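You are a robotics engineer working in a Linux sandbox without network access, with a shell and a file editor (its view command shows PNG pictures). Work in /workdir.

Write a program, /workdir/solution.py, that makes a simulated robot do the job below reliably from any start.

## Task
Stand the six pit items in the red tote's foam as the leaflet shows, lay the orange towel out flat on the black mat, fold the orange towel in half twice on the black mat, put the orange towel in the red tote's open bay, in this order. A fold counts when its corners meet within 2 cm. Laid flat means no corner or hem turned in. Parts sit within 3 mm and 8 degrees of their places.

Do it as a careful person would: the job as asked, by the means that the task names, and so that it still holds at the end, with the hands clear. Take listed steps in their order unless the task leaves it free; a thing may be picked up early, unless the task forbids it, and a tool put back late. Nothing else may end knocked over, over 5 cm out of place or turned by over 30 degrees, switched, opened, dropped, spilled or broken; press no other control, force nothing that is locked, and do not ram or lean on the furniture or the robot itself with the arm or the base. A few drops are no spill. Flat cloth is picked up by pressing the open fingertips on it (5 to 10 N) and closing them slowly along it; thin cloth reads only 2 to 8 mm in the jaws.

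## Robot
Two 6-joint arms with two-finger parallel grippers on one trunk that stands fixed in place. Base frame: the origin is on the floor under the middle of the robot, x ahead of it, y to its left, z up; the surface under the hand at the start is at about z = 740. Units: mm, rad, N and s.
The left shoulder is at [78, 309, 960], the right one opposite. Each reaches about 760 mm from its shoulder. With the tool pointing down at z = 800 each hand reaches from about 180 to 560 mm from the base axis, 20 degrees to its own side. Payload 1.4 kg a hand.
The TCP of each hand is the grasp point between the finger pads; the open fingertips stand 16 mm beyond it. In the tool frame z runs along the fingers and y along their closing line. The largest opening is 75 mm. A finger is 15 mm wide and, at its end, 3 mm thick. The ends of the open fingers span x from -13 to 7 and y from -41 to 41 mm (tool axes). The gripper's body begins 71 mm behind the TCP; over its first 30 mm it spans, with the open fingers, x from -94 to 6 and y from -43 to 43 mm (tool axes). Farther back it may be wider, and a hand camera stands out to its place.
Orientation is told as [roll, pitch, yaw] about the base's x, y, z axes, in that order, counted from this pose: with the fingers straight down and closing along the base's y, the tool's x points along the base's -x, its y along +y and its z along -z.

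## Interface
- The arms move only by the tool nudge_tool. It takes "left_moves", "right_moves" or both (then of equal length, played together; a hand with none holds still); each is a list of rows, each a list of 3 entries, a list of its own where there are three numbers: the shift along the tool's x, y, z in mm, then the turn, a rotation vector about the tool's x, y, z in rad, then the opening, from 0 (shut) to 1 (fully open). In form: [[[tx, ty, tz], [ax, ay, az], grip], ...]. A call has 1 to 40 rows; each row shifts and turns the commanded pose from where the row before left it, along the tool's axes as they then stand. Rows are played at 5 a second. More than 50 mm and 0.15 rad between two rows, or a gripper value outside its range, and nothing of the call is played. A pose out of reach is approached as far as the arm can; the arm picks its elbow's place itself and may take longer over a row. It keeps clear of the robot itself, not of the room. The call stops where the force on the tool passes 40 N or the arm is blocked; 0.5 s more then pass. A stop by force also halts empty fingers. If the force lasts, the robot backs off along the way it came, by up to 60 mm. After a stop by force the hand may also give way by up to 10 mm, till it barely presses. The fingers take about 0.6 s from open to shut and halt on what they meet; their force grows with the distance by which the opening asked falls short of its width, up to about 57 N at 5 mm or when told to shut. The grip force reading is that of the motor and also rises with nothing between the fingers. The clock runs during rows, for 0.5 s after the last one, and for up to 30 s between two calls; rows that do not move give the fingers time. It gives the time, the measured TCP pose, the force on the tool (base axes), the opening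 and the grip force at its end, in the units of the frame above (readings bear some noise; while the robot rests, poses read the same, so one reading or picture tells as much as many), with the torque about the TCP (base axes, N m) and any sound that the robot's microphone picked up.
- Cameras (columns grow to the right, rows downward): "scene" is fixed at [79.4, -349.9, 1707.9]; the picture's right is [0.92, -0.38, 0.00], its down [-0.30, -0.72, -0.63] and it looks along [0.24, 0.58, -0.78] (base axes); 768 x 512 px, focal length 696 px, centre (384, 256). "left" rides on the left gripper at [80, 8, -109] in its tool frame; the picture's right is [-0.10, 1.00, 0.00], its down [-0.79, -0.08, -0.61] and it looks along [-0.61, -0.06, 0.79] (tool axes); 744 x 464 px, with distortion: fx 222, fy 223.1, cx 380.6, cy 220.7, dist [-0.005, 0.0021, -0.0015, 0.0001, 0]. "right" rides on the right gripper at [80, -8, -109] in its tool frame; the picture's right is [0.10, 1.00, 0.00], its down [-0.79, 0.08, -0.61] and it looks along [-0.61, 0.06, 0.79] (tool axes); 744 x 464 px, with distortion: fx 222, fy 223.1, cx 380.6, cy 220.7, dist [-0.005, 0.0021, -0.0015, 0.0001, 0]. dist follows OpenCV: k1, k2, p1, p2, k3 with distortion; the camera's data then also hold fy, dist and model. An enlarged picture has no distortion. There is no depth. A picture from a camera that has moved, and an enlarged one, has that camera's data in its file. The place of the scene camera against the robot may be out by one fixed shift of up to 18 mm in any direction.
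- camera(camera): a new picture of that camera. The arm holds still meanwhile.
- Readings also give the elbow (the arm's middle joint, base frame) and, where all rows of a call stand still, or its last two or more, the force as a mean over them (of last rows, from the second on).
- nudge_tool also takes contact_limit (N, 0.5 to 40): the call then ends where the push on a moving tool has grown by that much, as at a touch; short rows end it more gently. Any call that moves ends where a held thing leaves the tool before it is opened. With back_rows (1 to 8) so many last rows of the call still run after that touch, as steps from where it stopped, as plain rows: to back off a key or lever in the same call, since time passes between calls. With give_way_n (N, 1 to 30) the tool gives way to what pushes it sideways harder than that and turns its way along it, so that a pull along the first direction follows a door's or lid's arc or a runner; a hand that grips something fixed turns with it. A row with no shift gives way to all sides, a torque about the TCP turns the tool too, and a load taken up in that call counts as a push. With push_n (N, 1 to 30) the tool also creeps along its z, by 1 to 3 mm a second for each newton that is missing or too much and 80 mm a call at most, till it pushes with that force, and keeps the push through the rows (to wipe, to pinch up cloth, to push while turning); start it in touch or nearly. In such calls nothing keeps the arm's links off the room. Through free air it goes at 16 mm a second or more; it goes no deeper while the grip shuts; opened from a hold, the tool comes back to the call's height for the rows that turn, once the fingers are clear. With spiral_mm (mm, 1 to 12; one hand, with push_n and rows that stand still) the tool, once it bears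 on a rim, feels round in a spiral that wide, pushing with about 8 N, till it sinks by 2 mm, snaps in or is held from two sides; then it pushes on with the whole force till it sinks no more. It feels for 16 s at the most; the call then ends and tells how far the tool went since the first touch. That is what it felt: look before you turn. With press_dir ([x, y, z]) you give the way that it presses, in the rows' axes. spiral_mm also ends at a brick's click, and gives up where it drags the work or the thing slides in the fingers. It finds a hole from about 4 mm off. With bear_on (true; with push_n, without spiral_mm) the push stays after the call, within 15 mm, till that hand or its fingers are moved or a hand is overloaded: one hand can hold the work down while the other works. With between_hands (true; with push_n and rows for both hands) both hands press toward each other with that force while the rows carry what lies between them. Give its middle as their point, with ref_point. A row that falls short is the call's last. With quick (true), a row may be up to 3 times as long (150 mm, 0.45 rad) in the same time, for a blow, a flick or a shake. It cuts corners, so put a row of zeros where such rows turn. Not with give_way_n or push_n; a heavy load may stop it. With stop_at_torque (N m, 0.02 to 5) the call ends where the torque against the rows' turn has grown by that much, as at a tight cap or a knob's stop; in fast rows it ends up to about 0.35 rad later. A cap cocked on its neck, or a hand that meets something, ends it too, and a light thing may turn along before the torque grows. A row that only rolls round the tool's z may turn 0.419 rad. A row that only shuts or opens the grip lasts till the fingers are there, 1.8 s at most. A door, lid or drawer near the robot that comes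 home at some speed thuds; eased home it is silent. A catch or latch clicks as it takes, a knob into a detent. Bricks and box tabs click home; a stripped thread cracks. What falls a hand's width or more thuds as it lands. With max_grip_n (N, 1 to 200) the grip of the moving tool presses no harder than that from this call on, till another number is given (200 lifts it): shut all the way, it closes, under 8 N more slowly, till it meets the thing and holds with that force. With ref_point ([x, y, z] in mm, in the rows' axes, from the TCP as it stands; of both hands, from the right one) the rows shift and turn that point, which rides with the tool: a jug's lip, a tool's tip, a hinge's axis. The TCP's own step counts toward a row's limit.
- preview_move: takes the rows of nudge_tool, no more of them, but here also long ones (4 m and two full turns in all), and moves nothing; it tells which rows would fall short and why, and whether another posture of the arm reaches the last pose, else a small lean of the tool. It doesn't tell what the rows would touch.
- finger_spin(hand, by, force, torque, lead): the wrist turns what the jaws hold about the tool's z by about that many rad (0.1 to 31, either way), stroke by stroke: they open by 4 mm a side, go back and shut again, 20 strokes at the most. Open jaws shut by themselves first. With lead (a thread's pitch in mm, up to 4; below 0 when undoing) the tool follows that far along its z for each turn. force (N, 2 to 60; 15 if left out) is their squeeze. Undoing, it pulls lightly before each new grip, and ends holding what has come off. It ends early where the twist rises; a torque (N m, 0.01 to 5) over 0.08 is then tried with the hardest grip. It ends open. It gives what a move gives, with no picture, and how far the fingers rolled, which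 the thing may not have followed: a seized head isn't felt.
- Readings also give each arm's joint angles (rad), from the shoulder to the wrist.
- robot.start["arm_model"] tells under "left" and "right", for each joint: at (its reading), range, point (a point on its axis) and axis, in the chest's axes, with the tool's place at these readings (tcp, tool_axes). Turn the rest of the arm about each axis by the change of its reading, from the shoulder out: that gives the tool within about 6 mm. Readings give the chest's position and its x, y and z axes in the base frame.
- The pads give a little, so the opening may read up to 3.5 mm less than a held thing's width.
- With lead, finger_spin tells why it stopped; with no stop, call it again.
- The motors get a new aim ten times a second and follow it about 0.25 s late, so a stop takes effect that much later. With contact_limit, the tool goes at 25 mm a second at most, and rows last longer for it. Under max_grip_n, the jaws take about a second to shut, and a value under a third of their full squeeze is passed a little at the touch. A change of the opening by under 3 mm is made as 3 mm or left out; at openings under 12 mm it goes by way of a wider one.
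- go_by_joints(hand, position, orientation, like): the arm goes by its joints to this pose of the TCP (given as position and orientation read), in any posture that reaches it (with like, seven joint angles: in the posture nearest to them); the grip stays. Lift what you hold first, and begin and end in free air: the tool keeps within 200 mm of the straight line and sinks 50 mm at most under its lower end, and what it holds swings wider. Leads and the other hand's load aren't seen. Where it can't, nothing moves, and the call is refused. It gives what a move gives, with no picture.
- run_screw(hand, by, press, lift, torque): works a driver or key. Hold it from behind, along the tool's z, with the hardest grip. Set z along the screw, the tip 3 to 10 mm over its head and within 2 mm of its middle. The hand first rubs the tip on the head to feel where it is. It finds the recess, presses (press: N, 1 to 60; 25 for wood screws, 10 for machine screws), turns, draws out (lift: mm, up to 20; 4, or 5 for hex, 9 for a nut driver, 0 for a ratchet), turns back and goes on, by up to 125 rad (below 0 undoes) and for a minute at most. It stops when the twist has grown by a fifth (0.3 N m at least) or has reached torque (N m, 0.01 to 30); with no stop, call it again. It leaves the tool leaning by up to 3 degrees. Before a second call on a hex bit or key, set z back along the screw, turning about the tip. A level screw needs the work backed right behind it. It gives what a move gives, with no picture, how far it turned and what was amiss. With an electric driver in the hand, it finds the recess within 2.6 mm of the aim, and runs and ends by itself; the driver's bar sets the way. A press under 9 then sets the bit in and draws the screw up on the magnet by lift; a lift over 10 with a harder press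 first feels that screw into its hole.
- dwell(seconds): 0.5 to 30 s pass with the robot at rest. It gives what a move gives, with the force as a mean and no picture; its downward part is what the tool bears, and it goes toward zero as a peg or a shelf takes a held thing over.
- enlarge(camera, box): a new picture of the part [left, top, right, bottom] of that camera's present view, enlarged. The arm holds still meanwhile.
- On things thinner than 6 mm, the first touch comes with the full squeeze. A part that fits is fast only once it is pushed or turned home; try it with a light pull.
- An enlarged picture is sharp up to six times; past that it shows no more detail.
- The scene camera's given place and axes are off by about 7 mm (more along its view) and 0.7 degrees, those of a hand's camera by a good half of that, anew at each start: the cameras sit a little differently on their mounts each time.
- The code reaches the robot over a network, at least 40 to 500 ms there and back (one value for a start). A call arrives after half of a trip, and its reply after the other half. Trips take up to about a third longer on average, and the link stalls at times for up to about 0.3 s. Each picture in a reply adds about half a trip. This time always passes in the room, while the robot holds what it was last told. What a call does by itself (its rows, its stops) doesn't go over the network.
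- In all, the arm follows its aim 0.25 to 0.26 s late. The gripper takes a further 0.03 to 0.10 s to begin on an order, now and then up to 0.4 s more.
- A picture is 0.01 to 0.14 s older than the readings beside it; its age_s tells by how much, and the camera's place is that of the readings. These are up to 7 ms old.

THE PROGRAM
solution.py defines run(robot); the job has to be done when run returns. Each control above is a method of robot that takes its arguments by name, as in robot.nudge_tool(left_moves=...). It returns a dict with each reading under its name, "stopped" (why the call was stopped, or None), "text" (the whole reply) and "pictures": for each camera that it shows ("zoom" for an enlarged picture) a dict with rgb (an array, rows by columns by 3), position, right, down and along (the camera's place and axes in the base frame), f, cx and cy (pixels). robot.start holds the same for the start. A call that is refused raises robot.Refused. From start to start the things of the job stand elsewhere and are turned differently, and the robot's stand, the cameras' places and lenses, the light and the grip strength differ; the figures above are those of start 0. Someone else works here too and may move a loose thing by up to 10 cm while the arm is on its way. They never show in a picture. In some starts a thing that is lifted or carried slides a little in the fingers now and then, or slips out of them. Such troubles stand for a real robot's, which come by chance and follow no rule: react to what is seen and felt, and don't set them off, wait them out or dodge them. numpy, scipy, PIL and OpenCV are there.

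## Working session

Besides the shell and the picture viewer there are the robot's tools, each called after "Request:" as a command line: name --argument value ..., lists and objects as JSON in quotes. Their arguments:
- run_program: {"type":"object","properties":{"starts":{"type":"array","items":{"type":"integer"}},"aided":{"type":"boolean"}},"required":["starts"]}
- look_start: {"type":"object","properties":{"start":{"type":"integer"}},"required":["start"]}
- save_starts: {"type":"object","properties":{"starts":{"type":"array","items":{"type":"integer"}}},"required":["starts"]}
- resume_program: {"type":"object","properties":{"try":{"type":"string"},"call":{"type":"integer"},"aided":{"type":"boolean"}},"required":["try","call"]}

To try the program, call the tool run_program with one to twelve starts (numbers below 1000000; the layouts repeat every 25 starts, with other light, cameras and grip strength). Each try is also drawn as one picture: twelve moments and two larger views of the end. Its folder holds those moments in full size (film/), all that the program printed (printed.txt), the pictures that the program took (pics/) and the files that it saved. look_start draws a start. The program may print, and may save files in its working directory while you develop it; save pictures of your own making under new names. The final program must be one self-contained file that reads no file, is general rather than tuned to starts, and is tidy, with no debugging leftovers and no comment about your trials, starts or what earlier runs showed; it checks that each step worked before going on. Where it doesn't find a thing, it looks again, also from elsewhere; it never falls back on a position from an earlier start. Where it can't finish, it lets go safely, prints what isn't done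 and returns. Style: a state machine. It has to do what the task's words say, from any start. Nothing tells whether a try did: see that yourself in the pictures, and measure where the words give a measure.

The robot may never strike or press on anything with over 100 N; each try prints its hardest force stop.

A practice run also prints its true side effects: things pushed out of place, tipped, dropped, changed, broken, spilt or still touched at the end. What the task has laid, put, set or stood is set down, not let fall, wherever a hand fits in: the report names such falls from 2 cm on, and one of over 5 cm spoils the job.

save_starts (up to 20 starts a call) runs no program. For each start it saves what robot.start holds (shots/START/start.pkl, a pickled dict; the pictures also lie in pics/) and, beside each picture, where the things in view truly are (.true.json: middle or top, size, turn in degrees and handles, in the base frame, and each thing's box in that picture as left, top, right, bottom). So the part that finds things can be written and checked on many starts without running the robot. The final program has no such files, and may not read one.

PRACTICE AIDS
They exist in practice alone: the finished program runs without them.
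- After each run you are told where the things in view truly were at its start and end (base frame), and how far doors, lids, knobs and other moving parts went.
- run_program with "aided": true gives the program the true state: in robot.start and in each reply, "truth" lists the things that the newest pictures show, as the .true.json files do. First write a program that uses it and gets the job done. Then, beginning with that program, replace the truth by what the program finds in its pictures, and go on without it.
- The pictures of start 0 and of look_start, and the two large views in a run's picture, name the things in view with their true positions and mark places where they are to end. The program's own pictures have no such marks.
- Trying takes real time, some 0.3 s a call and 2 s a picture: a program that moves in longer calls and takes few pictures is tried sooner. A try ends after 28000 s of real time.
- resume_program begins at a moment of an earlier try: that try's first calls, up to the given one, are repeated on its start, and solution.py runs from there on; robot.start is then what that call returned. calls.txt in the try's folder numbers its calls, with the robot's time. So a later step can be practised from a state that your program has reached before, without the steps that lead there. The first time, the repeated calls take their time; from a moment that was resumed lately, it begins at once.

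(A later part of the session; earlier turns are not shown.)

```bash
cd /workdir && cat src/00_head.py src/10_arm.py src/30_rig.py
```

```text
"""Packs the pit kit: six items into the tote's foam, then the towel, flattened and folded twice.

Lengths are in mm, angles in rad. The world frame lies on the middle of the mat's top: x across the
mat toward the leaflet, y along it away from the tote, z up. The readings of the arms are off by
degrees, so every picture is matched against the mat's red line, the tote and the fingers, and a
Kalman filter learns from this where the hands and cameras truly are.
"""
import itertools
from collections import Counter
from dataclasses import dataclass, replace

import cv2
import numpy as np
from scipy.ndimage import gaussian_filter1d, maximum_filter1d
from scipy.spatial.transform import Rotation


class StepFailed(Exception):
    """A step did not work; the state machine decides whether to try it again."""
# ---------------------------------------------------------------- poses and the arms' geometry

HANDS = ("left", "right")
SIDE = {"left": 1, "right": -1}
OTHER = {"left": "right", "right": "left"}
FULL_OPENING = 75.0
FINGERTIP = 16.0
UP = np.array([0.0, 0.0, 1.0])
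TOOL_DOWN = np.diag([-1.0, 1.0, -1.0])
UPPER_ARM, FOREARM, WRIST_LINK = 264.0, np.array([-60.0, 0.0, 245.0]), 74.0
WRIST_TO_TCP = np.array([44.0, 0.0, 166.3])
ELBOW_STRAIGHT = np.arctan2(60, 245)
JOINT_LOW = np.array([-2.583, -1.536, ELBOW_STRAIGHT + 0.2, -1.536, 0.3, -2.059])
JOINT_HIGH = np.array([3.019, 2.059, 2.8, 1.536, 2.84, 2.059])
JOINT_STIFFNESS = np.array([80.0, 80, 80, 10, 10, 10])      # N m for each rad


def turn_about(axis, angle):
    """Rotation matrices about one coordinate axis; the angle may be an array."""
    angle = np.asarray(angle, float)
    i, j = (axis + 1) % 3, (axis + 2) % 3
    turn = np.zeros(angle.shape + (3, 3))
    turn[..., axis, axis] = 1
    turn[..., i, i] = turn[..., j, j] = np.cos(angle)
    turn[..., j, i] = np.sin(angle)
    turn[..., i, j] = -np.sin(angle)
    return turn


def from_rotvec(vector):
    return Rotation.from_rotvec(vector).as_matrix()


def to_rotvec(matrix):
    return Rotation.from_matrix(matrix).as_rotvec()


def wrap(angle):
    return (angle + np.pi) % (2 * np.pi) - np.pi


def length(vectors):
    return np.linalg.norm(vectors, axis=-1)


def unit(vectors):
    return vectors / (np.linalg.norm(vectors, axis=-1, keepdims=True) + 1e-9)


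def heading(vector):
    return np.arctan2(vector[..., 1], vector[..., 0])


def at_height(points, z):
    points = np.asarray(points, float)
    return np.stack(np.broadcast_arrays(points[..., 0], points[..., 1], z), -1)


def pose(place, turn=np.eye(3)):
    """4x4 poses from places and rotation matrices, broadcast against each other."""
    place = np.asarray(place, float)
    out = np.zeros(np.broadcast_shapes(place.shape[:-1], turn.shape[:-2]) + (4, 4))
    out[..., :3, :3], out[..., :3, 3], out[..., 3, 3] = turn, place, 1
    return out


def flat_pose(x, y, yaw, z=0.0):
    return pose(np.stack(np.broadcast_arrays(x, y, z), -1), turn_about(2, yaw))


def inverse(frame):
    return np.linalg.inv(frame)


def carry(frame, points):
    """Points (rows) given in a frame, or in each of many frames, told outside it."""
    return points @ np.swapaxes(frame[..., :3, :3], -1, -2) + frame[..., None, :3, 3]


def shifted(frame, by):
    return pose(frame[..., :3, 3] + by, frame[..., :3, :3])


def twisted(frame, twist):
    """The frame turned about its own origin by twist[:3] and shifted by twist[3:6]."""
    return pose(frame[:3, 3] + twist[3:6], from_rotvec(twist[:3]) @ frame[:3, :3])


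def twist_between(a, b):
    return np.r_[to_rotvec(b[:3, :3] @ a[:3, :3].T), b[:3, 3] - a[:3, 3]]


def tool_turn(azimuth, lean, roll=0.0):
    """Fingers down with the camera behind them, leaning out toward the azimuth, then rolled."""
    return turn_about(2, azimuth) @ turn_about(1, -np.asarray(lean)) @ TOOL_DOWN @ turn_about(2, roll)


def arm_root(hand):
    return np.array([60.0, 300.0 * SIDE[hand], 960.0])


def link_frames(hand, q):
    """Base-frame poses of the six links and the tool; q may hold many postures."""
    s = SIDE[hand]
    q = np.moveaxis(q, -1, 0)
    steps = [pose(arm_root(hand), turn_about(2, -s * q[0])),
             pose([20, 0, 0], turn_about(1, q[1])),
             pose([0, 0, UPPER_ARM], turn_about(1, q[2])),
             pose(FOREARM, turn_about(1, q[3])),
             pose([0, 0, WRIST_LINK], turn_about(0, s * (np.pi / 2 - q[4]))),
             pose([0, 0, 0], turn_about(2, -s * q[5])),
             pose(WRIST_TO_TCP)]
    return list(itertools.accumulate(steps, np.matmul))


def solve_joints(hand, tool):
    """Joint angles for base-frame tool poses, and how far they stay from the joints' ends."""
    s = SIDE[hand]
    wrist = tool[..., :3, 3] - tool[..., :3, :3] @ WRIST_TO_TCP - arm_root(hand)
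    azimuth = heading(wrist)
    turn = turn_about(2, -azimuth) @ tool[..., :3, :3]
    pitch = np.arctan2(turn[..., 0, 2], turn[..., 2, 2])
    out = length(wrist[..., :2]) - 20 - WRIST_LINK * np.sin(pitch)
    up = wrist[..., 2] - WRIST_LINK * np.cos(pitch)
    fore = length(FOREARM)
    cosine = (out ** 2 + up ** 2 - UPPER_ARM ** 2 - fore ** 2) / (2 * UPPER_ARM * fore)
    bend = np.arccos(np.clip(cosine, -1, 1))
    shoulder = np.arctan2(out, up) - np.arctan2(fore * np.sin(bend), UPPER_ARM + fore * np.cos(bend))
    elbow = bend + ELBOW_STRAIGHT
    q = np.stack([-s * azimuth, shoulder, elbow, wrap(pitch - shoulder - elbow),
                  np.pi / 2 + s * np.arcsin(np.clip(turn[..., 1, 2], -1, 1)),
                  -s * np.arctan2(turn[..., 1, 0], turn[..., 1, 1])], -1)
    margin = np.minimum(q - JOINT_LOW, JOINT_HIGH - q).min(-1) - np.maximum(cosine - 1, 0)
    return q, np.minimum(margin, shoulder_gap(hand, tool) / 100)


def pressing_aims(hand, tool, forces):
    """Base-frame aims at which the soft joints press the fingertips straight down where they are."""
    q = solve_joints(hand, tool)[0]
    heights = carry(link_frames(hand, q + 1e-3 * np.eye(7, 6))[6], FINGERTIP * UP[None])[:, 0, 2]
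    return link_frames(hand, q - np.outer(forces, heights[:6] - heights[6]) / JOINT_STIFFNESS)[6]


def shoulder_gap(hand, tool):
    """The room between the hand's camera and its own shoulder, for base-frame tool poses."""
    return length((carry(tool, np.array([[88.0, 0, -120]]))[..., 0, :] - arm_root(hand))[..., :2]) - 62


def camera_mount(hand):
    s = SIDE[hand]
    return pose([80.1, 7.8 * s, -109.4], turn_about(2, np.pi / 2 + 0.0974 * s) @ turn_about(0, -0.6589))


# Sections of a finger: tool z, x of its front, x of its back, thickness.
FINGER_SECTIONS = [(16, 3.5, -6.3, 1.5), (11, 6.5, -11, 2), (0, 6.5, -21, 4), (-15, 6.5, -35, 6.6),
                   (-30, 6.5, -49, 13), (-46, 6.5, -62, 20), (-66, 6.5, -72, 24)]
BODY_CORNERS = np.array([*itertools.product(np.linspace(6, -94, 6), np.linspace(-45, 45, 5), [-68]),
                         *itertools.product((6, -44, -94), (-45, 0, 45), [-101])])
HAND_BALLS = np.array([(-44, 0, -125, 36), (-44, 0, -170, 40), (88, 0, -120, 20), (50, 0, -140, 12),
                       (15, 0, -140, 12)], float)


def finger_points(opening, side):
    return np.array([(x, side * (opening / 2 + y), z) for z, front, back, thick in FINGER_SECTIONS
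                     for x in (front, (front + back) / 2, back) for y in (0, thick)])


def hand_balls(opening):
    """Points and radii, in the tool frame, that stand for the gripper and its camera."""
    points = np.vstack([finger_points(opening, 1), finger_points(opening, -1), BODY_CORNERS])
    return np.vstack([points, HAND_BALLS[:, :3]]), np.r_[np.clip(-points[:, 2] / 14, 0, 5), HAND_BALLS[:, 3] + 5]


def arm_balls(hand, q):
    """Base-frame points and radii that stand for the arm from its shoulder to its wrist."""
    frames = link_frames(hand, q)
    share = np.linspace(0, 1, 6)[:, None]
    points = np.concatenate([carry(frames[1], share * [0, 0, UPPER_ARM]),
                             carry(frames[2], share * [0, 0, FOREARM[2]] + [FOREARM[0], 0, 0]),
                             carry(frames[3], np.array([(-45.0, 0, 30), (-60.0, 0, WRIST_LINK)]))], -2)
    return points, np.full(points.shape[-2], 45.0)
# ---------------------------------------------------------------- moving and looking

NEVER = 1e3
NO_LAYER = 0.8


@dataclass
class Block:
    """An upright obstacle: the pose of its foot, its radius or half sides, and its height."""
    frame: np.ndarray
    half: tuple
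    height: float
    hollow: bool = False

    @property
    def top(self):
        return self.frame[2, 3] + self.height

    def across(self, points):
        """Level distance from the obstacle's side."""
        local = (points - self.frame[:3, 3]) @ self.frame[:3, :2]
        if len(self.half) == 1:
            return length(local) - self.half[0]
        across = corner_distance(abs(local[..., 0]) - self.half[0], abs(local[..., 1]) - self.half[1])
        return abs(across + 1.5) - 1.5 if self.hollow else across

    def corners(self):
        foot = outline(self.half, sum(self.half) / 2)[0]
        return carry(self.frame, np.vstack([at_height(foot, 0.0), at_height(foot, self.height)]))


@dataclass
class Heap:
    """An upright obstacle over a convex outline that runs anticlockwise."""
    foot: np.ndarray
    top: float

    def across(self, points):
        outward = unit(np.roll(self.foot, -1, 0) - self.foot)[:, ::-1] * [1, -1]
        return (points[..., :2] @ outward.T - np.sum(self.foot * outward, 1)).max(-1)

    def corners(self):
        return np.vstack([at_height(self.foot, 0.0), at_height(self.foot, self.top / 2)])


def corner_distance(a, b):
    """Signed distance from a right-angled corner, given those from its two sides."""
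    return np.hypot(np.maximum(a, 0), np.maximum(b, 0)) + np.minimum(np.maximum(a, b), 0)


def room_distance(points):
    """Distance to what stands round the mat: sill, window, leaflet, and the next table's things."""
    x, y, z = np.moveaxis(points, -1, 0)
    sill = np.maximum(320 - y, z - 140)
    window = 385 - y
    leaflet = np.maximum(np.maximum(0.9 * (172 + 0.45 * z - x), y - 40), z - 270)
    next_table = np.maximum(y + 565, z - 80)
    return np.minimum(np.minimum(sill, window), np.minimum(leaflet, next_table))


def between(a, b, speed, turn_speed=0.12):
    """Poses on the straight way from a to b, one for each row."""
    twist = twist_between(a, b)
    count = int(np.ceil(max(length(twist[3:]) / speed, length(twist[:3]) / turn_speed, 1)))
    return [twisted(a, twist * (i + 1) / count) for i in range(count)]


class Rig:
    """The robot, moved and read in the world frame."""

    def __init__(self, robot):
        self.robot = robot
        self.readings = dict(robot.start)
        self.aim = {hand: self.read(hand) for hand in HANDS}
        self.opening = {hand: min(self.width(hand), FULL_OPENING) for hand in HANDS}
        self.calibration = None
        self.blocks = {}
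        self.filled = set()
        self.load = dict.fromkeys(HANDS)
        self.pressed = set()
        self.lenses = {}

    def call(self, control, **arguments):
        try:
            reply = getattr(self.robot, control)(**arguments)
        except self.robot.Refused as refusal:
            raise StepFailed(f"{control} was refused: {refusal}") from refusal
        self.readings.update(reply)
        return reply

    def read(self, hand):
        turn = Rotation.from_euler("xyz", self.readings[hand + "_orientation"]).as_matrix()
        return pose(self.readings[hand + "_position"], turn @ TOOL_DOWN)

    def joints(self, hand):
        return np.delete(self.readings[hand + "_joint angles"], 2)

    def width(self, hand):
        return self.readings[hand + "_gripper_width"]

    def tool(self, hand):
        return self.calibration.true_pose(hand, self.read(hand), self.joints(hand))

    def root(self, hand):
        return carry(self.calibration.base, arm_root(hand)[None])[0]

    def solve(self, hand, tools):
        return solve_joints(hand, inverse(self.calibration.base) @ tools)

    def hand_points(self, hand, opening=None):
        """Tool-frame points and radii of the hand as it is, with its load, or of the bare hand at an opening."""
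        points, radii = hand_balls(self.width(hand) if opening is None else opening)
        if self.load[hand] is None or opening is not None:
            return points, radii
        return np.vstack([points, self.load[hand]]), np.r_[radii, np.zeros(len(self.load[hand]))]

    def body(self, hand, q, opening=None):
        """World points and radii of the whole arm and of what it holds."""
        arm, arm_radii = arm_balls(hand, q)
        points, radii = self.hand_points(hand, opening)
        points = np.concatenate([carry(link_frames(hand, q)[6], points), arm], -2)
        return carry(self.calibration.base, points), np.r_[radii, arm_radii]

    def bulk(self, hand, q):
        """A few large balls round the arm, for keeping the two arms apart."""
        arm, radii = arm_balls(hand, q)
        balls = np.vstack([HAND_BALLS, [(-5, 0, -5, 25), (-25, 35, -55, 40), (-25, -35, -55, 40), (-60, 0, -85, 55)]])
        points = np.concatenate([carry(link_frames(hand, q)[6], balls[:, :3]), arm], -2)
        return carry(self.calibration.base, points), np.r_[balls[:, 3], radii]

    def arms_apart(self, hand, q, other_q):
        (a, a_radii), (b, b_radii) = self.bulk(hand, q), self.bulk(OTHER[hand], other_q)
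        return (length(a[..., :, None, :] - b[..., None, :, :]) - a_radii[:, None] - b_radii).min((-1, -2))

    def obstacles(self):
        base, tote = self.calibration.base, self.calibration.tote
        return {"trunk": Block(base @ pose([45, 0, 790]), (132, 442), 67),
                "mast": Block(base @ pose([-30, 0, 850]), (60,), 1000),
                "rim": Block(tote, tuple(TOTE_HALF), RIM_TOP, hollow=True),
                "foam": Block(tote @ flat_pose(*FOAM_MIDDLE, 0), tuple(FOAM_HALF), FOAM_TOP), **self.blocks}

    def distance(self, points, spare=()):
        """Distance from points to the nearest obstacle that is not spared."""
        nearest = room_distance(points)
        if "table" not in spare:
            nearest = np.minimum(nearest, points[..., 2])
        for name, block in self.obstacles().items():
            if name not in spare:
                nearest = np.minimum(nearest, corner_distance(block.across(points), points[..., 2] - block.top))
        return nearest

    def pose_costs(self, hand, tools, opening, spare=()):
        """How awkward each tool pose is for working on the table; NEVER or more where it cannot be taken."""
        costs = np.full(tools.shape[:-2], NEVER)
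        lean = np.arccos(np.clip(-tools[..., 2, 2], -1, 1))
        index = np.nonzero(lean < 1.0)
        q, margin = self.solve(hand, tools[index])
        margin = np.minimum(margin, self.solve(hand, shifted(tools[index], 50 * UP))[1] + 0.1)
        index, q, margin = tuple(axis[margin > 0.05] for axis in index), q[margin > 0.05], margin[margin > 0.05]
        points, radii = self.body(hand, q, opening)
        floor = (self.distance(points, (*spare, *self.blocks)) - radii).min(-1)
< truncated lines 362-381 >
... for i in range(first, min(first + 40, count)):
                    goal = way[min(i, len(way) - 1)]
                    step = inverse(reached[hand]) @ goal
                    reached[hand], self.opening[hand] = goal, float(np.clip(widths[i], 0, FULL_OPENING))
                    rows.append([step[:3, 3].tolist(), to_rotvec(step[:3, :3]).tolist(),
                                 self.opening[hand] / FULL_OPENING])
            reply = self.call("nudge_tool", **moves, **options)
            for hand in aims:
                self.aim[hand] = reached[hand]
                if reply["stopped"] or f"{hand} hand out of reach" in reply["text"] or "push_n" in options:
                    self.aim[hand] = self.read(hand)
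                    self.pressed.add(hand)
            if reply["stopped"]:
                return reply["stopped"]
        return None

    def hang_free(self, hand):
        """Once a hand that pressed on something or strayed is in free air again, its aim is where it is."""
        behind = twist_between(self.aim[hand], self.read(hand))
        if hand in self.pressed or length(behind[3:]) > 28 or length(behind[:3]) > 0.1:
            self.aim[hand] = self.read(hand)
            self.pressed.discard(hand)

    def move(self, hand, goal, speed=30, opening=None, **options):
        """Takes one hand straight to a world pose, at so many mm a row."""
        way = between(self.aim[hand], self.calibration.reading_for(hand, goal), speed)
        return self.play({hand: way}, None if opening is None else {hand: opening}, **options)

    def shift(self, hand, by, speed=20, **options):
        """Shifts the hand's aim by a world vector."""
        goal = shifted(self.aim[hand], np.asarray(by) @ self.calibration.base[:3, :3])
        return self.play({hand: between(self.aim[hand], goal, speed)}, **options)

    def lower(self, hand, goal, limit=12):
        """Takes a hand down to a world pose, keeping its present lag; tells whether it met something."""
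        miss = twist_between(self.read(hand), self.calibration.reading_for(hand, goal))
        return self.play({hand: between(self.aim[hand], twisted(self.aim[hand], miss), 5)}, contact_limit=limit)

    def settle(self, hand, goal, within=0.6, tries=5):
        """Works the soft, sticky joints up to a nearby pose."""
        for _ in range(tries):
            miss = twist_between(self.read(hand), self.calibration.reading_for(hand, goal))
            if length(miss[3:] * [1, 1, 0.6]) < within and length(miss[:3]) < 0.02:
                return
            aim = twisted(self.aim[hand], miss * np.repeat([0.5, 0.9], 3))
            self.play({hand: between(self.aim[hand], aim, 10) + [aim]})

    def grip(self, hand, opening, rows=1, **options):
        widths = np.linspace(min(self.width(hand), FULL_OPENING), opening, rows + 1)[1:]
        return self.play({hand: [self.aim[hand]] * rows}, {hand: widths}, **options)

    def holds(self, hand):
        return self.load[hand] is not None and self.width(hand) > NO_LAYER

    def let_go(self, hand):
        """Sets down what the hand holds, opens the fingers a little and, if the hand is low, raises it."""
        if self.holds(hand):
            self.shift(hand, -self.tool(hand)[2, 3] * UP, speed=5, contact_limit=7)
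        self.load[hand] = None
        if self.opening[hand] < 1:
            self.grip(hand, self.width(hand) + 16, rows=2)
        height = self.tool(hand)[2, 3]
        if height < 95:
            self.shift(hand, (115 - height) * UP)

    def route(self, hand, goal_q, spare=()):
        """Postures on a clear way through the joints' space."""
        start, other_q = self.joints(hand), self.joints(OTHER[hand])
        share = np.linspace(0, 1, 25)[:, None]
        straight = start + share * (goal_q - start)
        rng = np.random.default_rng(0)

        def room(q):
            return np.min([self.clearance(hand, q, spare), self.arms_apart(hand, q, other_q),
                           shoulder_gap(hand, link_frames(hand, q)[6])], 0)

        ends = room(np.array([start, goal_q]))
        need = np.minimum(25, np.minimum(ends[0] - 1 + 120 * share[:, 0], ends[1] - 1 + 120 * share[::-1, 0]))
        bow, shape = np.zeros((2, 6)), np.sin(np.pi * share * [1, 2])
        for size, count in ((0, 1), (0.2, 60), (0.3, 80), (0.3, 80), (0.2, 80)):
            bows = bow + size * rng.normal(size=(count, 2, 6)) * [[1], [0.4]] * [0.5, 1, 1, 1, 0.5, 0.3]
            bows[0] = bow
            ways = np.clip(straight + shape @ bows, np.minimum(JOINT_LOW + 0.02, straight),
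                           np.maximum(JOINT_HIGH - 0.02, straight))
            lack = np.maximum(need - room(ways), 0)
            best = np.argmin(lack.sum(1) + 3 * length(bows.reshape(count, -1)))
            bow = bows[best]
            if lack[best].max() < 1:
                return ways[best]
        if (room(ways[best]) < np.minimum(need, 8)).any():
            raise StepFailed(f"the {hand} arm has no clear way")
        return ways[best]

    def travel(self, hand, goal, opening=None, spare=(), speed=45):
        """Takes one hand through free air to a world pose."""
        self.hang_free(hand)
        goal_q, margin = solve_joints(hand, self.calibration.reading_for(hand, goal))
        if margin < -0.25:
            raise StepFailed(f"the {hand} arm does not reach")
        way = self.route(hand, np.clip(goal_q, JOINT_LOW + 0.01, JOINT_HIGH - 0.01), spare)
        self.pass_through({hand: link_frames(hand, way[1:])[6]}, speed, opening)

    def glide(self, hand, goal, gap=15, speed=15):
        """Carries a load level and low, round or over what is in the way, so that it cannot fall far."""
        self.hang_free(hand)
        start, share = self.tool(hand), np.linspace(0, 1, 40)[:, None]
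        turn = goal[:3, :3] @ start[:3, :3].T
        yaw = np.arctan2(turn[1, 0] - turn[0, 1], turn[0, 0] + turn[1, 1])
        tilts = from_rotvec(share * to_rotvec(turn_about(2, -yaw) @ turn)) @ start[:3, :3]
        turns = turn_about(2, share.T * [[yaw], [yaw - np.copysign(2 * np.pi, yaw)]]) @ tilts
        bows = np.random.default_rng(0).normal(size=(60, 2, 2)) * np.linspace(0, 90, 60)[:, None, None] * [[1], [0.5]]
        places = start[:3, 3] + share * (goal - start)[:3, 3] + at_height(np.sin(np.pi * share * [1, 2]) @ bows, 0.0)
        tools = pose(places[:, None], turns).reshape(-1, len(share), 4, 4)
        points, radii = self.hand_points(hand)
        points = carry(tools, points)
        ground = np.zeros(points.shape[:-1])
        for block in self.obstacles().values():
            ground = np.maximum(ground, block.top * (block.across(points) < radii + 10))
        lift = maximum_filter1d(np.maximum(ground + radii + gap - points[..., 2], 0).max(-1), 3)
        tools[..., 2, 3] += lift
        q, margin = self.solve(hand, tools)
        room = np.minimum((room_distance(points + lift[..., None, None] * UP) - radii).min(-1),
                          self.arms_apart(hand, q, self.joints(OTHER[hand])))
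        bad = (margin < 0.02) | (room < min(gap, room[:, [0, -1]].min() - 1))
        cost = np.sum(length(np.diff(tools[..., :3, 3], axis=1)) * (20 + lift[:, 1:]), 1) + 1e7 * bad.any(1)
        if cost.min() >= 1e7:
            return self.travel(hand, shifted(goal, 25 * UP), speed=speed)
        self.pass_through({hand: [self.calibration.reading_for(hand, tool) for tool in tools[cost.argmin()]]}, speed)

    def pass_through(self, marks, speed, opening=None, slack=35):
        """Plays equally long chains of base-frame aims, one for each hand, at an even pace."""
        marks = {hand: [self.aim[hand], *way] for hand, way in marks.items()}
        steps = {hand: np.array([twist_between(a, b) for a, b in zip(way, way[1:])]) for hand, way in marks.items()}
        quick = bool(speed >= 50)
        pace = np.max([np.maximum(length(way[:, 3:]) / speed, length(way[:, :3]) / (0.4 if quick else 0.135))
                       for way in steps.values()], 0)
        time = np.r_[0, np.cumsum(pace + 1e-6)]
        rows = np.interp(np.linspace(0, time[-1], int(np.ceil(time[-1])) + 1)[1:-1], time, np.arange(len(time)))
        aims = {hand: [twisted(way[int(row)], steps[hand][int(row)] * (row % 1)) for row in rows] + way[-1:] * 2
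                for hand, way in marks.items()}
        stopped = self.play(aims, None if opening is None else dict.fromkeys(marks, opening), quick=quick)
        for hand, way in marks.items():
            if stopped or length(self.read(hand)[:3, 3] - way[-1][:3, 3]) > slack:
                raise StepFailed(f"the {hand} arm fell short ({stopped or 'out of reach'})")

    def rest_pose(self, hand):
        """A raised pose near the arm's own shoulder that is clear of the room and of the work."""
        swings = np.radians(np.arange(-50, 80, 10))
        q = np.tile([0, -0.55, 2.15, 1.2, np.pi / 2, 0], (len(swings), 1))
        q[:, 0] = -swings
        merit = np.minimum(self.clearance(hand, q), 50) - 10 * abs(swings - 0.45)
        return self.calibration.base @ link_frames(hand, q[merit.argmax()])[6]

    def rest(self, hand):
        goal = self.rest_pose(hand)
        if length(goal[:3, 3] - self.tool(hand)[:3, 3]) > 60:
            self.travel(hand, goal)

    def calibrate(self, pictures):
        """Starts the calibration from pictures of the present moment; tells whether they show the station."""
        mat = find_mat(pictures)
        if mat is None:
            return False

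        def agreement(order):
            self.calibration = Calibration(mat, pictures[0].stated[:3, 2])
            for picture in order:
                if picture.camera != "scene":
                    self.calibration.see_fingers(picture, self.width(picture.camera))
                self.register(picture)
            return sum(picture.merit for picture in order)

        merit = agreement(max((pictures[i:] + pictures[:i] for i in range(len(pictures))), key=agreement))
        self.calibration.settled = True
        return merit > 60

    def register(self, picture):
        """Finds the picture's true pose, with the robot's own parts masked out."""
        hand = picture.camera
        picture.hidden[:] = 0
        arm = () if hand == "scene" else (self.read(hand), self.joints(hand))
        picture.frame, _ = self.calibration.camera_frame(picture, *(arm or (None, None)))
        for other in HANDS:
            tool = self.tool(other)
            parts = [finger_points(self.width(other), side) for side in (1, -1)] + [BODY_CORNERS]
            if other == hand:
                parts = [piece for finger in parts[:2] for piece in (finger[:24], finger[18:])] + parts[2:]
                parts.append(np.array(list(itertools.product((-14, -44), (-32, 32), (-100, -175))), float))
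            else:
                picture.hide_balls(*self.body(other, self.joints(other)))
            for points in parts:
                if other == hand or picture.depth(carry(tool, points)).min() > 30:
                    picture.hide_hull(carry(tool, points), 1.0 if other == hand else 6)
        by_robot = picture.hidden.copy()
        loads = [carry(self.tool(other), load) for other, load in self.load.items() if load is not None]
        for points in loads + [block.corners() for name, block in self.blocks.items() if name != "towel"]:
            if len(points) and picture.depth(points).min() > 20:
                picture.hide_hull(points, 2)
        picture.covered = cv2.dilate(picture.hidden, np.ones((9, 9)))
        picture.orange = towel_pixels(picture)
        picture.hidden[cv2.dilate(cv2.erode(picture.orange, np.ones((5, 5))), np.ones((9, 9))) > 0.5] = 255
        self.calibration.see_station(picture, *arm, filled=self.filled)
        picture.hidden = by_robot
        add_bleached(picture)
        return picture

    def snapshot(self, camera):
        self.lenses[camera] = self.call("camera", camera=camera)["pictures"][camera]
        return Picture(self.lenses[camera], camera)

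    def look(self, camera, around=None, margin=15):
        """A registered picture; enlarged round the given world points, if any."""
        if around is None or camera == "scene":
            lens = self.register(self.snapshot(camera))
            if around is None:
                return lens
        else:
            lens = Picture(self.lenses[camera], camera)
            lens.frame, _ = self.calibration.camera_frame(lens, self.read(camera), self.joints(camera))
        pixels = np.clip(lens.project(around), 0, lens.size)
        low, high = pixels.min(0) - margin, pixels.max(0) + margin
        size = lens.size * np.clip(((high - low) / lens.size).max(), 1 / 5.5, 0.97)
        corner = np.clip((low + high - size) / 2, 0, lens.size - size)
        reply = self.call("enlarge", camera=camera, box=np.r_[corner, corner + size].astype(int).tolist())
        return self.register(Picture(reply["pictures"]["zoom"], camera))

    def viewpoint(self, hand, target, distance, steep=1.0, gaze=0.3):
        """A clear tool pose whose camera sees the target, ahead of the fingertips, from high above."""
        azimuth, lean, roll, far, ahead = (grid.ravel() for grid in np.meshgrid(
            heading(target - self.root(hand)) + np.radians([-30, -15, 0, 15, 30]), np.radians(np.arange(-18, 80, 8)),
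            [0.0], distance * np.array([0.85, 1, 1.2, 1.5]), np.radians([12, 18, 24, 30])))
        turn = tool_turn(azimuth, lean, roll)
        sight = np.column_stack([-np.sin(ahead), 0 * ahead, np.cos(ahead)]) * far[:, None]
        tools = pose(target - np.einsum("nij,nj->ni", turn, sight + camera_mount(hand)[:3, 3]), turn)
        q, margin = self.solve(hand, tools)
        cost = (steep * abs(lean + ahead) + abs(np.log(far / distance)) + 1.5 * abs(ahead - gaze)
                + 0.2 * abs(q[:, 5]) + 20 * np.maximum(0.1 - margin, 0)
                + 0.1 * np.maximum(35 - self.clearance(hand, q), 0))
        return tools[cost.argmin()]

    def nearest_hand(self, place):
        return min(HANDS, key=lambda hand: length(self.root(hand) - place))

    def lookouts(self):
        """Hands and the places that they look at in a search, nearest to where a hand is first."""
        targets = at_height(np.array([(0, -110), (-10, -390), (0, 130), (-130, -230), (130, -230)]), 0.0)
        pairs = [(hand, target) for hand in HANDS for target in targets if length(self.root(hand) - target) < 800]
        return sorted(pairs, key=lambda pair: length(self.tool(pair[0])[:3, 3] - pair[1]))

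    def make_way(self, hand, goal):
        """Rests the other arm if it is free and near this hand's way to the goal."""
        way = np.linspace(self.joints(hand), self.solve(hand, goal)[0], 8)
        if not self.holds(OTHER[hand]) and self.arms_apart(hand, way, self.joints(OTHER[hand])).min() < 70:
            self.rest(OTHER[hand])

    def go(self, hand, goal, **options):
        self.make_way(hand, goal)
        self.travel(hand, goal, **options)
```

```bash
cd /workdir && cat src/45_cloth.py
```

```text
# ---------------------------------------------------------------- seeing and handling cloth

LONG_SIDE, SHORT_SIDE, LAYER = 400.0, 280.0, 6.0
NEAT_SIDES = (((272, 392), (296, 416)), ((118, 392), (150, 418)), ((122, 180), (152, 208)))
NEAT_CUT = [13, 20, 25]
DIAGONAL = np.hypot(LONG_SIDE, SHORT_SIDE)
TABLE_GRID = np.stack(np.meshgrid(np.arange(-194.0, 240), np.arange(-560.0, 330)), -1)
PINCH_OPENING, PINCH_PRESS_N = 52.0, 9.0
PLEAT = 11.0      # how much cloth a pinch at the hem draws in from the inner side
CUBE = np.array(list(itertools.product((0, -1, 1), repeat=3)))
SMOOTH_OUT = ((3, 0, 12), (8, 0, 24), (13, 0, 36), (18, 1, 48), (20, 12, 48), (20, 30, 48))
FROM_TIPS = pose([0, 0, -FINGERTIP])
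NO_POINTS = np.zeros((0, 3))


def bearing(angle):
    return np.stack([np.cos(angle), np.sin(angle)], -1)


def axes(toward):
    """The level directions along a heading and to the left of it."""
    return bearing(toward + np.array([0, np.pi / 2]))


def tilted(places, toward, tilt):
    """Frames whose x runs toward a heading, tilted so that a tool that hangs in them points that way."""
    return pose(places, turn_about(2, toward) @ turn_about(1, -np.asarray(tilt)))


def choices(*values):
    return [grid.ravel() for grid in np.meshgrid(*values)]


def off_mat(places):
    return length(np.maximum(abs(places[..., :2]) - MAT_HALF, 0))


@dataclass
class Corner:
    """A corner of the towel's outline; blunt is how far the cloth stays short of where its sides would meet."""
    place: np.ndarray
    inward: float
    angle: float
    blunt: float

    @property
    def doubt(self):
        """How unlike one of the towel's own corners this one looks."""
        return max(self.blunt - 3, 0) / 2 + 4 * abs(self.angle - np.pi / 2)

    def pinch_middles(self, closings):
        """For each closing direction, a place where one fingertip is well on the cloth and the other on its hem."""
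        normals = bearing(self.inward + (np.pi - self.angle) / 2 * np.array([1, -1]))
        deeper = bearing(closings) @ normals.T
        deeper *= np.where(deeper.sum(-1, keepdims=True) < 0, -1, 1)
        depths = 11 + np.maximum(11 * deeper, -PINCH_OPENING / 2 * deeper)
        return self.place + depths @ np.linalg.inv(normals).T + max(self.blunt - 4, 0) * bearing(self.inward)


def carve(pictures, points):
    """Which points are orange in all the pictures that show them, and how many pictures show each."""
    orange, views = np.ones(points.shape[:-1], bool), np.zeros(points.shape[:-1], int)
    for picture in pictures:
        pixels = picture.project(points)
        is_orange = picture.sample(picture.orange, pixels) > 0.5
        shown = picture.within(pixels) & (is_orange | (picture.sample(picture.covered, pixels) == 0))
        orange &= is_orange | ~shown
        views += shown
    return orange & (views > 0), views


class Spread:
    """What the towel covers of the table, if it is so many layers thick."""

    def __init__(self, pictures, layers=1):
        self.pictures, self.layers = pictures, layers
        orange, views = carve(pictures, at_height(TABLE_GRID, np.array([1, LAYER * layers - 1])[:, None, None]))
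        orange, views = orange.all(0), views.min(0)
        cloth = cv2.morphologyEx(np.uint8(orange), cv2.MORPH_CLOSE, np.ones((5, 5)))
        contours = cv2.findContours(cloth, cv2.RETR_EXTERNAL, cv2.CHAIN_APPROX_NONE)[0]
        contour = max(contours, key=cv2.contourArea, default=np.zeros((1, 1, 2), np.int32))
        self.area = cv2.contourArea(contour)
        if self.area < 2000:
            raise StepFailed("the towel is not in sight")
        cells = gaussian_filter1d(np.float64(contour[:, 0]), 1.5, axis=0, mode="wrap")
        way = np.cumsum(length(cells - np.roll(cells, 1, 0)))
        cells = np.column_stack([np.interp(np.arange(way[0], way[-1]), way, axis) for axis in cells.T])
        unseen = np.pad(np.uint8(views == 0)[1:-1, 1:-1], 1, constant_values=1)
        self.open_ended = cv2.dilate(unseen, np.ones((7, 7)))[tuple(np.int32(cells.round()).T[::-1])] > 0
        self.rim = cells + TABLE_GRID[0, 0]
        self.corners = self.find_corners()

    def find_corners(self):
        def along(mm):
            return np.roll(self.rim, -mm, 0)

        sides = np.stack([heading(along(26) - along(8)), heading(along(-26) - along(-8))], 1)
        angles = (sides[:, 0] - sides[:, 1]) % (2 * np.pi)
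        sharpness = -((heading(along(16) - self.rim) - heading(along(-16) - self.rim)) % (2 * np.pi))
        unsure = maximum_filter1d(np.uint8(self.open_ended), 41, mode="wrap")
        peaks = (sharpness == maximum_filter1d(sharpness, 33, mode="wrap")) & (angles < 2.3) & (unsure == 0)
        corners = []
        for i in np.nonzero(peaks)[0]:
            angle, inward = max(angles[i], 0.8), sides[i, 1] + angles[i] / 2
            normals = bearing(inward + (np.pi - angle) / 2 * np.array([-1, 1]))
            place = np.linalg.solve(normals, np.sum(normals * [along(10)[i], along(-10)[i]], 1))
            corners.append(Corner(place, inward, angle, length(self.rim - place).min()))
        return corners

    def box(self, toward):
        """Middle, heading and sides of the tightest rectangle, told along the side that is nearest to a heading."""
        middle, sides, angle = cv2.minAreaRect(np.float32(self.rim))
        quarters = round((toward - np.radians(angle)) / (np.pi / 2))
        return np.array(middle), np.radians(angle) + quarters * np.pi / 2, np.roll(sides, quarters)

    def box_corner(self, toward, ahead, left):
        middle, toward, sides = self.box(toward)
        return middle + sides / 2 * [ahead, left] @ axes(toward)

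    def is_neat(self, folds):
        """Whether this is the full rectangle of a towel that is flat, or truly folded so many times."""
        sides = self.box(0.0)[2]
        least, most = NEAT_SIDES[folds]
        cut = [length(self.rim - self.box_corner(0.0, *end)).min() for end in itertools.product((-1, 1), repeat=2)]
        return (least <= np.sort(sides)).all() and (np.sort(sides) <= most).all() and max(cut) < NEAT_CUT[folds]

    def confirmed_by(self, picture):
        """The outline as one more picture trims it, if that shows the towel still in its place."""
        trimmed = Spread(self.pictures + [picture], self.layers)
        if np.sum(length(self.rim[:, None] - trimmed.rim[::5]).min(1) > 8 + 4 * self.layers) > 80:
            raise StepFailed("the towel has been moved")
        return trimmed

    def best_corner(self, cost, limit=NEVER):
        corner = min(self.corners, key=cost, default=None)
        if corner is None or cost(corner) >= limit:
            raise StepFailed("the towel shows no corner where one is needed")
        return corner

    def corner_near(self, place, within):
        return self.best_corner(lambda corner: length(corner.place - place), within)


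class ClothHands:
    """The rig's hands at work on the towel. Poses are those of the fingertips. A hand that holds cloth is kept
    turned as it took hold, but for a bend that reach and room ask for."""

    def __init__(self, rig):
        self.rig = rig
        self.wanted, self.bend, self.flaps = {}, {}, {}

    def tips(self, hand):
        return (self.rig.tool(hand) @ inverse(FROM_TIPS))[:3, 3]

    def span(self):
        return length(self.tips("left") - self.tips("right"))

    def flap(self, hand):
        """Where the held corner comes to lie, from the fingertips."""
        return self.wanted[hand][:2, :3] @ self.flaps[hand]

    def strain(self, hand, points):
        """How near to the limits of the arm's reach these places of its fingertips are."""
        distance = length((points - self.rig.root(hand))[..., :2])
        easy = np.interp(points[..., 2], (0, 100, 300, 500), (580, 690, 725, 680))
        return (np.maximum(distance - easy, 0) / 30) ** 3 + (np.maximum(230 - distance, 0) / 30) ** 2

    def awkwardness(self, hand, poses, opening):
        """How near poses bring the arm to the ends of its joints and to obstacles."""
        q, margin = self.rig.solve(hand, poses @ FROM_TIPS)
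        points, radii = self.rig.body(hand, q, opening + 5)
        room = np.minimum(self.rig.distance(points, ("towel", "table")) - 6, points[..., 2] + 100 * (radii < 1) - 4)
        return (60 * np.maximum(0.08 - margin, 0) + 3 * np.maximum(0.25 - margin, 0)
                + 0.3 * np.maximum(radii - room, 0).max(-1))

    def ease(self, hand, poses, bends=np.zeros(3), steps=(0.48, 0.32, 0.16, 0.08), opening=0):
        """Bends poses as little as reach and room ask; tells them, their bends and their costs."""
        for step in steps:
            trials = bends[..., None, :] + step * CUBE + np.zeros((len(poses), 1, 1))
            turns = from_rotvec(trials.reshape(-1, 3)).reshape(len(poses), -1, 3, 3)
            bent = pose(poses[:, None, :3, 3], turns @ poses[:, None, :3, :3])
            costs = 1.5 * length(trials) ** 2 + self.awkwardness(hand, bent, opening)
            best = np.arange(len(poses)), costs.argmin(1)
            bends = trials[best]
        return bent[best], bends, costs[best]

    def view(self, hand, place, distance):
        rig = self.rig
        rig.go(hand, rig.viewpoint(hand, at_height(place, 0.0), distance, gaze=0.2), opening=0)
        return rig.look(hand)

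    def survey(self, place, layers=1):
        """The whole outline of the towel, which lies free; looks again where a part of it is hidden."""
        rig, pictures = self.rig, []
        hand = rig.nearest_hand(at_height(place, 0.0))
        rig.rest(OTHER[hand])
        for distance in (420, 340, 300):
            pictures.append(self.view(hand, place, distance / layers ** 0.35))
            spread = Spread(pictures, layers)
            if spread.open_ended.sum() < 12:
                break
            place = spread.rim[gaussian_filter1d(np.float32(spread.open_ended), 25, mode="wrap").argmax()]
        rig.blocks["towel"] = Heap(cv2.convexHull(np.float32(spread.rim))[:, 0], 40.0)
        return spread

    def pinch_pose(self, hand, corner, closing=None):
        """The best pose for pinching a corner, closing along the given heading if it can, and its cost. Fingers that
        point toward the towel's body have to turn less against the cloth when they reach out with it."""
        rig = self.rig
        azimuth, lean = choices(np.radians(np.arange(0, 360, 10)) + (closing or 0), np.radians(np.arange(-18, 50, 6)))
        poses = pose(at_height(corner.pinch_middles(azimuth + np.pi / 2), 0.0), tool_turn(azimuth, lean))
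        costs = rig.pose_costs(hand, shifted(poses @ FROM_TIPS, 8 * UP), PINCH_OPENING, spare=("towel",))
        if closing is not None:
            costs += 2 * abs(np.cos(azimuth - closing)) + 1.2 * (1 - lean * np.cos(azimuth - corner.inward))
        if rig.holds(OTHER[hand]):
            apart = rig.arms_apart(hand, rig.solve(hand, shifted(poses @ FROM_TIPS, 60 * UP))[0], rig.joints(OTHER[hand]))
            costs += 0.1 * np.maximum(50 - apart, 0)
        return poses[costs.argmin()], costs.min()

    def choose_grip(self, hand, frames, opening):
        """The pose within these frames, closing along their x, that is the easiest to take in the first of them
        and to keep in the others; and its cost."""
        side, lean, yaw = map(np.radians, choices([-90, 90], np.arange(-72, 73, 6), [-24, -12, 0, 12, 24]))
        poses = pose(frames[0, :3, 3], turn_about(2, yaw) @ frames[0, :3, :3] @ tool_turn(side, lean))
        costs = self.awkwardness(hand, poses, opening) + 8 * yaw ** 2 + 0.4 * lean ** 2
        few = costs.argsort()[:20]
        grips = inverse(frames[0]) @ poses[few]
        costs = costs[few] + sum(self.ease(hand, frame @ grips)[2] for frame in frames[1:])
        return grips[costs.argmin()], costs.min()

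    def hover(self, hand, goal, opening=PINCH_OPENING):
        """Goes above a pose, more upright and nodding, so that the camera sees the mat past the fingers."""
        nod = turn_about(0, 0.65 * goal[2, 1]) @ turn_about(1, -max(0.35 + np.arcsin(goal[2, 0]), 0))
        above = shifted(goal, at_height(-70 * abs(goal[2, 1]) * goal[:2, 2], 95.0)) @ pose(np.zeros(3), nod)
        self.rig.go(hand, self.ease(hand, above[None], opening=opening)[0][0] @ FROM_TIPS, opening=opening)

    def pinch(self, hand, corner, closing=None):
        """Looks closely at a corner and pinches it."""
        for _ in range(3):
            goal, cost = self.pinch_pose(hand, corner, closing)
            if cost >= NEVER:
                raise StepFailed(f"the {hand} hand does not reach the towel's corner")
            self.hover(hand, goal)
            spread = Spread([self.rig.look(hand)])
            if length(spread.rim - corner.place).min() < corner.blunt + 10:
                corner = next((near for near in spread.corners if length(near.place - corner.place) < 20), corner)
                break
            corner = spread.corner_near(corner.place, 120)
        goal[:2, 3] = corner.pinch_middles(heading(goal[:3, 1]))
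        self.pinch_at(hand, goal)
        flap = (corner.place - goal[:2, 3]) @ goal[:2, :3]
        self.flaps[hand] = flap + [0, np.copysign(PLEAT, flap[1]), 0]

    def pinch_edge(self, corners):
        """Pinches a corner with each hand, the farther one first."""
        along = heading(corners["left"].place - corners["right"].place)
        for hand in sorted(HANDS, key=lambda hand: -length(corners[hand].place - self.rig.root(hand)[:2])):
            self.pinch(hand, corners[hand], along)

    def poise(self, hand, goal, opening):
        """Brings the open fingers exactly over a pose."""
        self.rig.move(hand, shifted(goal @ FROM_TIPS, 40 * UP), opening=opening)
        self.rig.look(hand)
        self.rig.settle(hand, shifted(goal @ FROM_TIPS, 22 * UP), within=1.5, tries=3)

    def pinch_at(self, hand, goal):
        """Presses the open fingertips on the cloth, closes them and lifts the pleat a little."""
        rig = self.rig
        self.poise(hand, goal, PINCH_OPENING)
        touching = shifted(rig.aim[hand], (LAYER / 2 - self.tips(hand)[2]) * UP)
        down = between(rig.aim[hand], touching, 7)
        presses = list(pressing_aims(hand, touching, PINCH_PRESS_N * np.r_[1 / 3, 2 / 3, np.linspace(1, 1.15, 14), 0.5, 0]))
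        way = down + presses + between(touching, shifted(touching, 35 * UP), 12)
        openings = np.interp(np.arange(len(way)) - len(down), (3, 14), (PINCH_OPENING, 0))
        rig.play({hand: way}, {hand: openings}, max_grip_n=200)
        self.take_hold(hand, goal)

    def take_hold(self, hand, goal):
        """Notes that the hand has shut on the towel at a pose, and checks it."""
        self.rig.load[hand] = NO_POINTS
        self.rig.hang_free(hand)
        self.wanted[hand] = shifted(goal, self.tips(hand)[2] * UP - goal[2, 3] * UP)
        self.bend[hand], self.flaps[hand] = np.zeros((2, 3))
        self.check_holds()

    def check_holds(self):
        for hand in HANDS:
            if self.rig.load[hand] is not None and not self.rig.holds(hand):
                raise StepFailed(f"the {hand} hand does not hold the towel")

    def steer(self, ways, speed=15):
        """Takes the holding fingertips through equally many poses for each hand; tells their last poses."""
        rig, aims, last = self.rig, {hand: [] for hand in ways}, {}
        for goals in zip(*ways.values()):
            count = max(len(between(self.wanted[hand], goal, 45, 0.25)) for hand, goal in zip(ways, goals))
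            for hand, goal in zip(ways, goals):
                for share in np.arange(1, count + 1) / count:
                    wanted = twisted(self.wanted[hand], share * twist_between(self.wanted[hand], goal))
                    (last[hand],), self.bend[hand], _ = self.ease(hand, wanted[None], self.bend[hand], (0.2, 0.08, 0.04))
                    q = solve_joints(hand, rig.calibration.reading_for(hand, last[hand] @ FROM_TIPS))[0]
                    aims[hand].append(link_frames(hand, np.clip(q, JOINT_LOW + 0.02, JOINT_HIGH - 0.02))[6])
                self.wanted[hand] = goal
        rig.pass_through(aims, speed, slack=80)
        self.check_holds()
        return last

    def sweep(self, ways, speed=35):
        """Takes the holding fingertips through places. Two hands turn with the line between them, one with its arm."""
        places = {hand: np.vstack([self.wanted[hand][:3, 3], way]) for hand, way in ways.items()}
        yaws = {hand: heading(way - places.get(OTHER[hand], self.rig.root(hand))) for hand, way in places.items()}
        return self.steer({hand: pose(way, turn_about(2, yaws[hand][1:] - yaws[hand][0]) @ self.wanted[hand][:3, :3])
                           for hand, way in ways.items()}, speed)

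    def stretch(self):
        """Holds the towel up between both hands and draws it taut; tells the fingertips' distance."""
        along = unit(self.rig.root("left") - self.rig.root("right"))
        wanted = self.span() - 70
        while wanted < DIAGONAL and self.span() > wanted - 28:
            wanted += 40 if self.span() > wanted - 18 else 22
            self.sweep({hand: [[-40, 0, 410] + SIDE[hand] * wanted / 2 * along] for hand in HANDS})
        return self.span()

    def slip_off(self, towards, steps):
        """Lets go in steps, each a distance toward the hand's heading, a rise and an opening; then rises clear."""
        rig = self.rig
        ahead, rise, openings = np.transpose(steps)
        shifts = {hand: at_height(ahead[:, None] * bearing(toward), rise) for hand, toward in towards.items()}
        rig.play({hand: shifted(rig.aim[hand], shifts[hand] @ rig.calibration.base[:3, :3]) for hand in towards},
                 dict.fromkeys(towards, openings))
        for hand in towards:
            rig.load[hand], self.wanted[hand] = None, shifted(self.wanted[hand], shifts[hand][-1])
        self.sweep({hand: [self.wanted[hand][:3, 3] + (100 - rise[-1]) * UP] for hand in towards})

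    def release(self, *hands):
        """Opens the fingers slowly, so that the inner one stays and the outer one strokes the corner out."""
        self.slip_off({hand: heading(self.wanted[hand][:3, 1] * self.flaps[hand][1]) for hand in hands}, SMOOTH_OUT)
```

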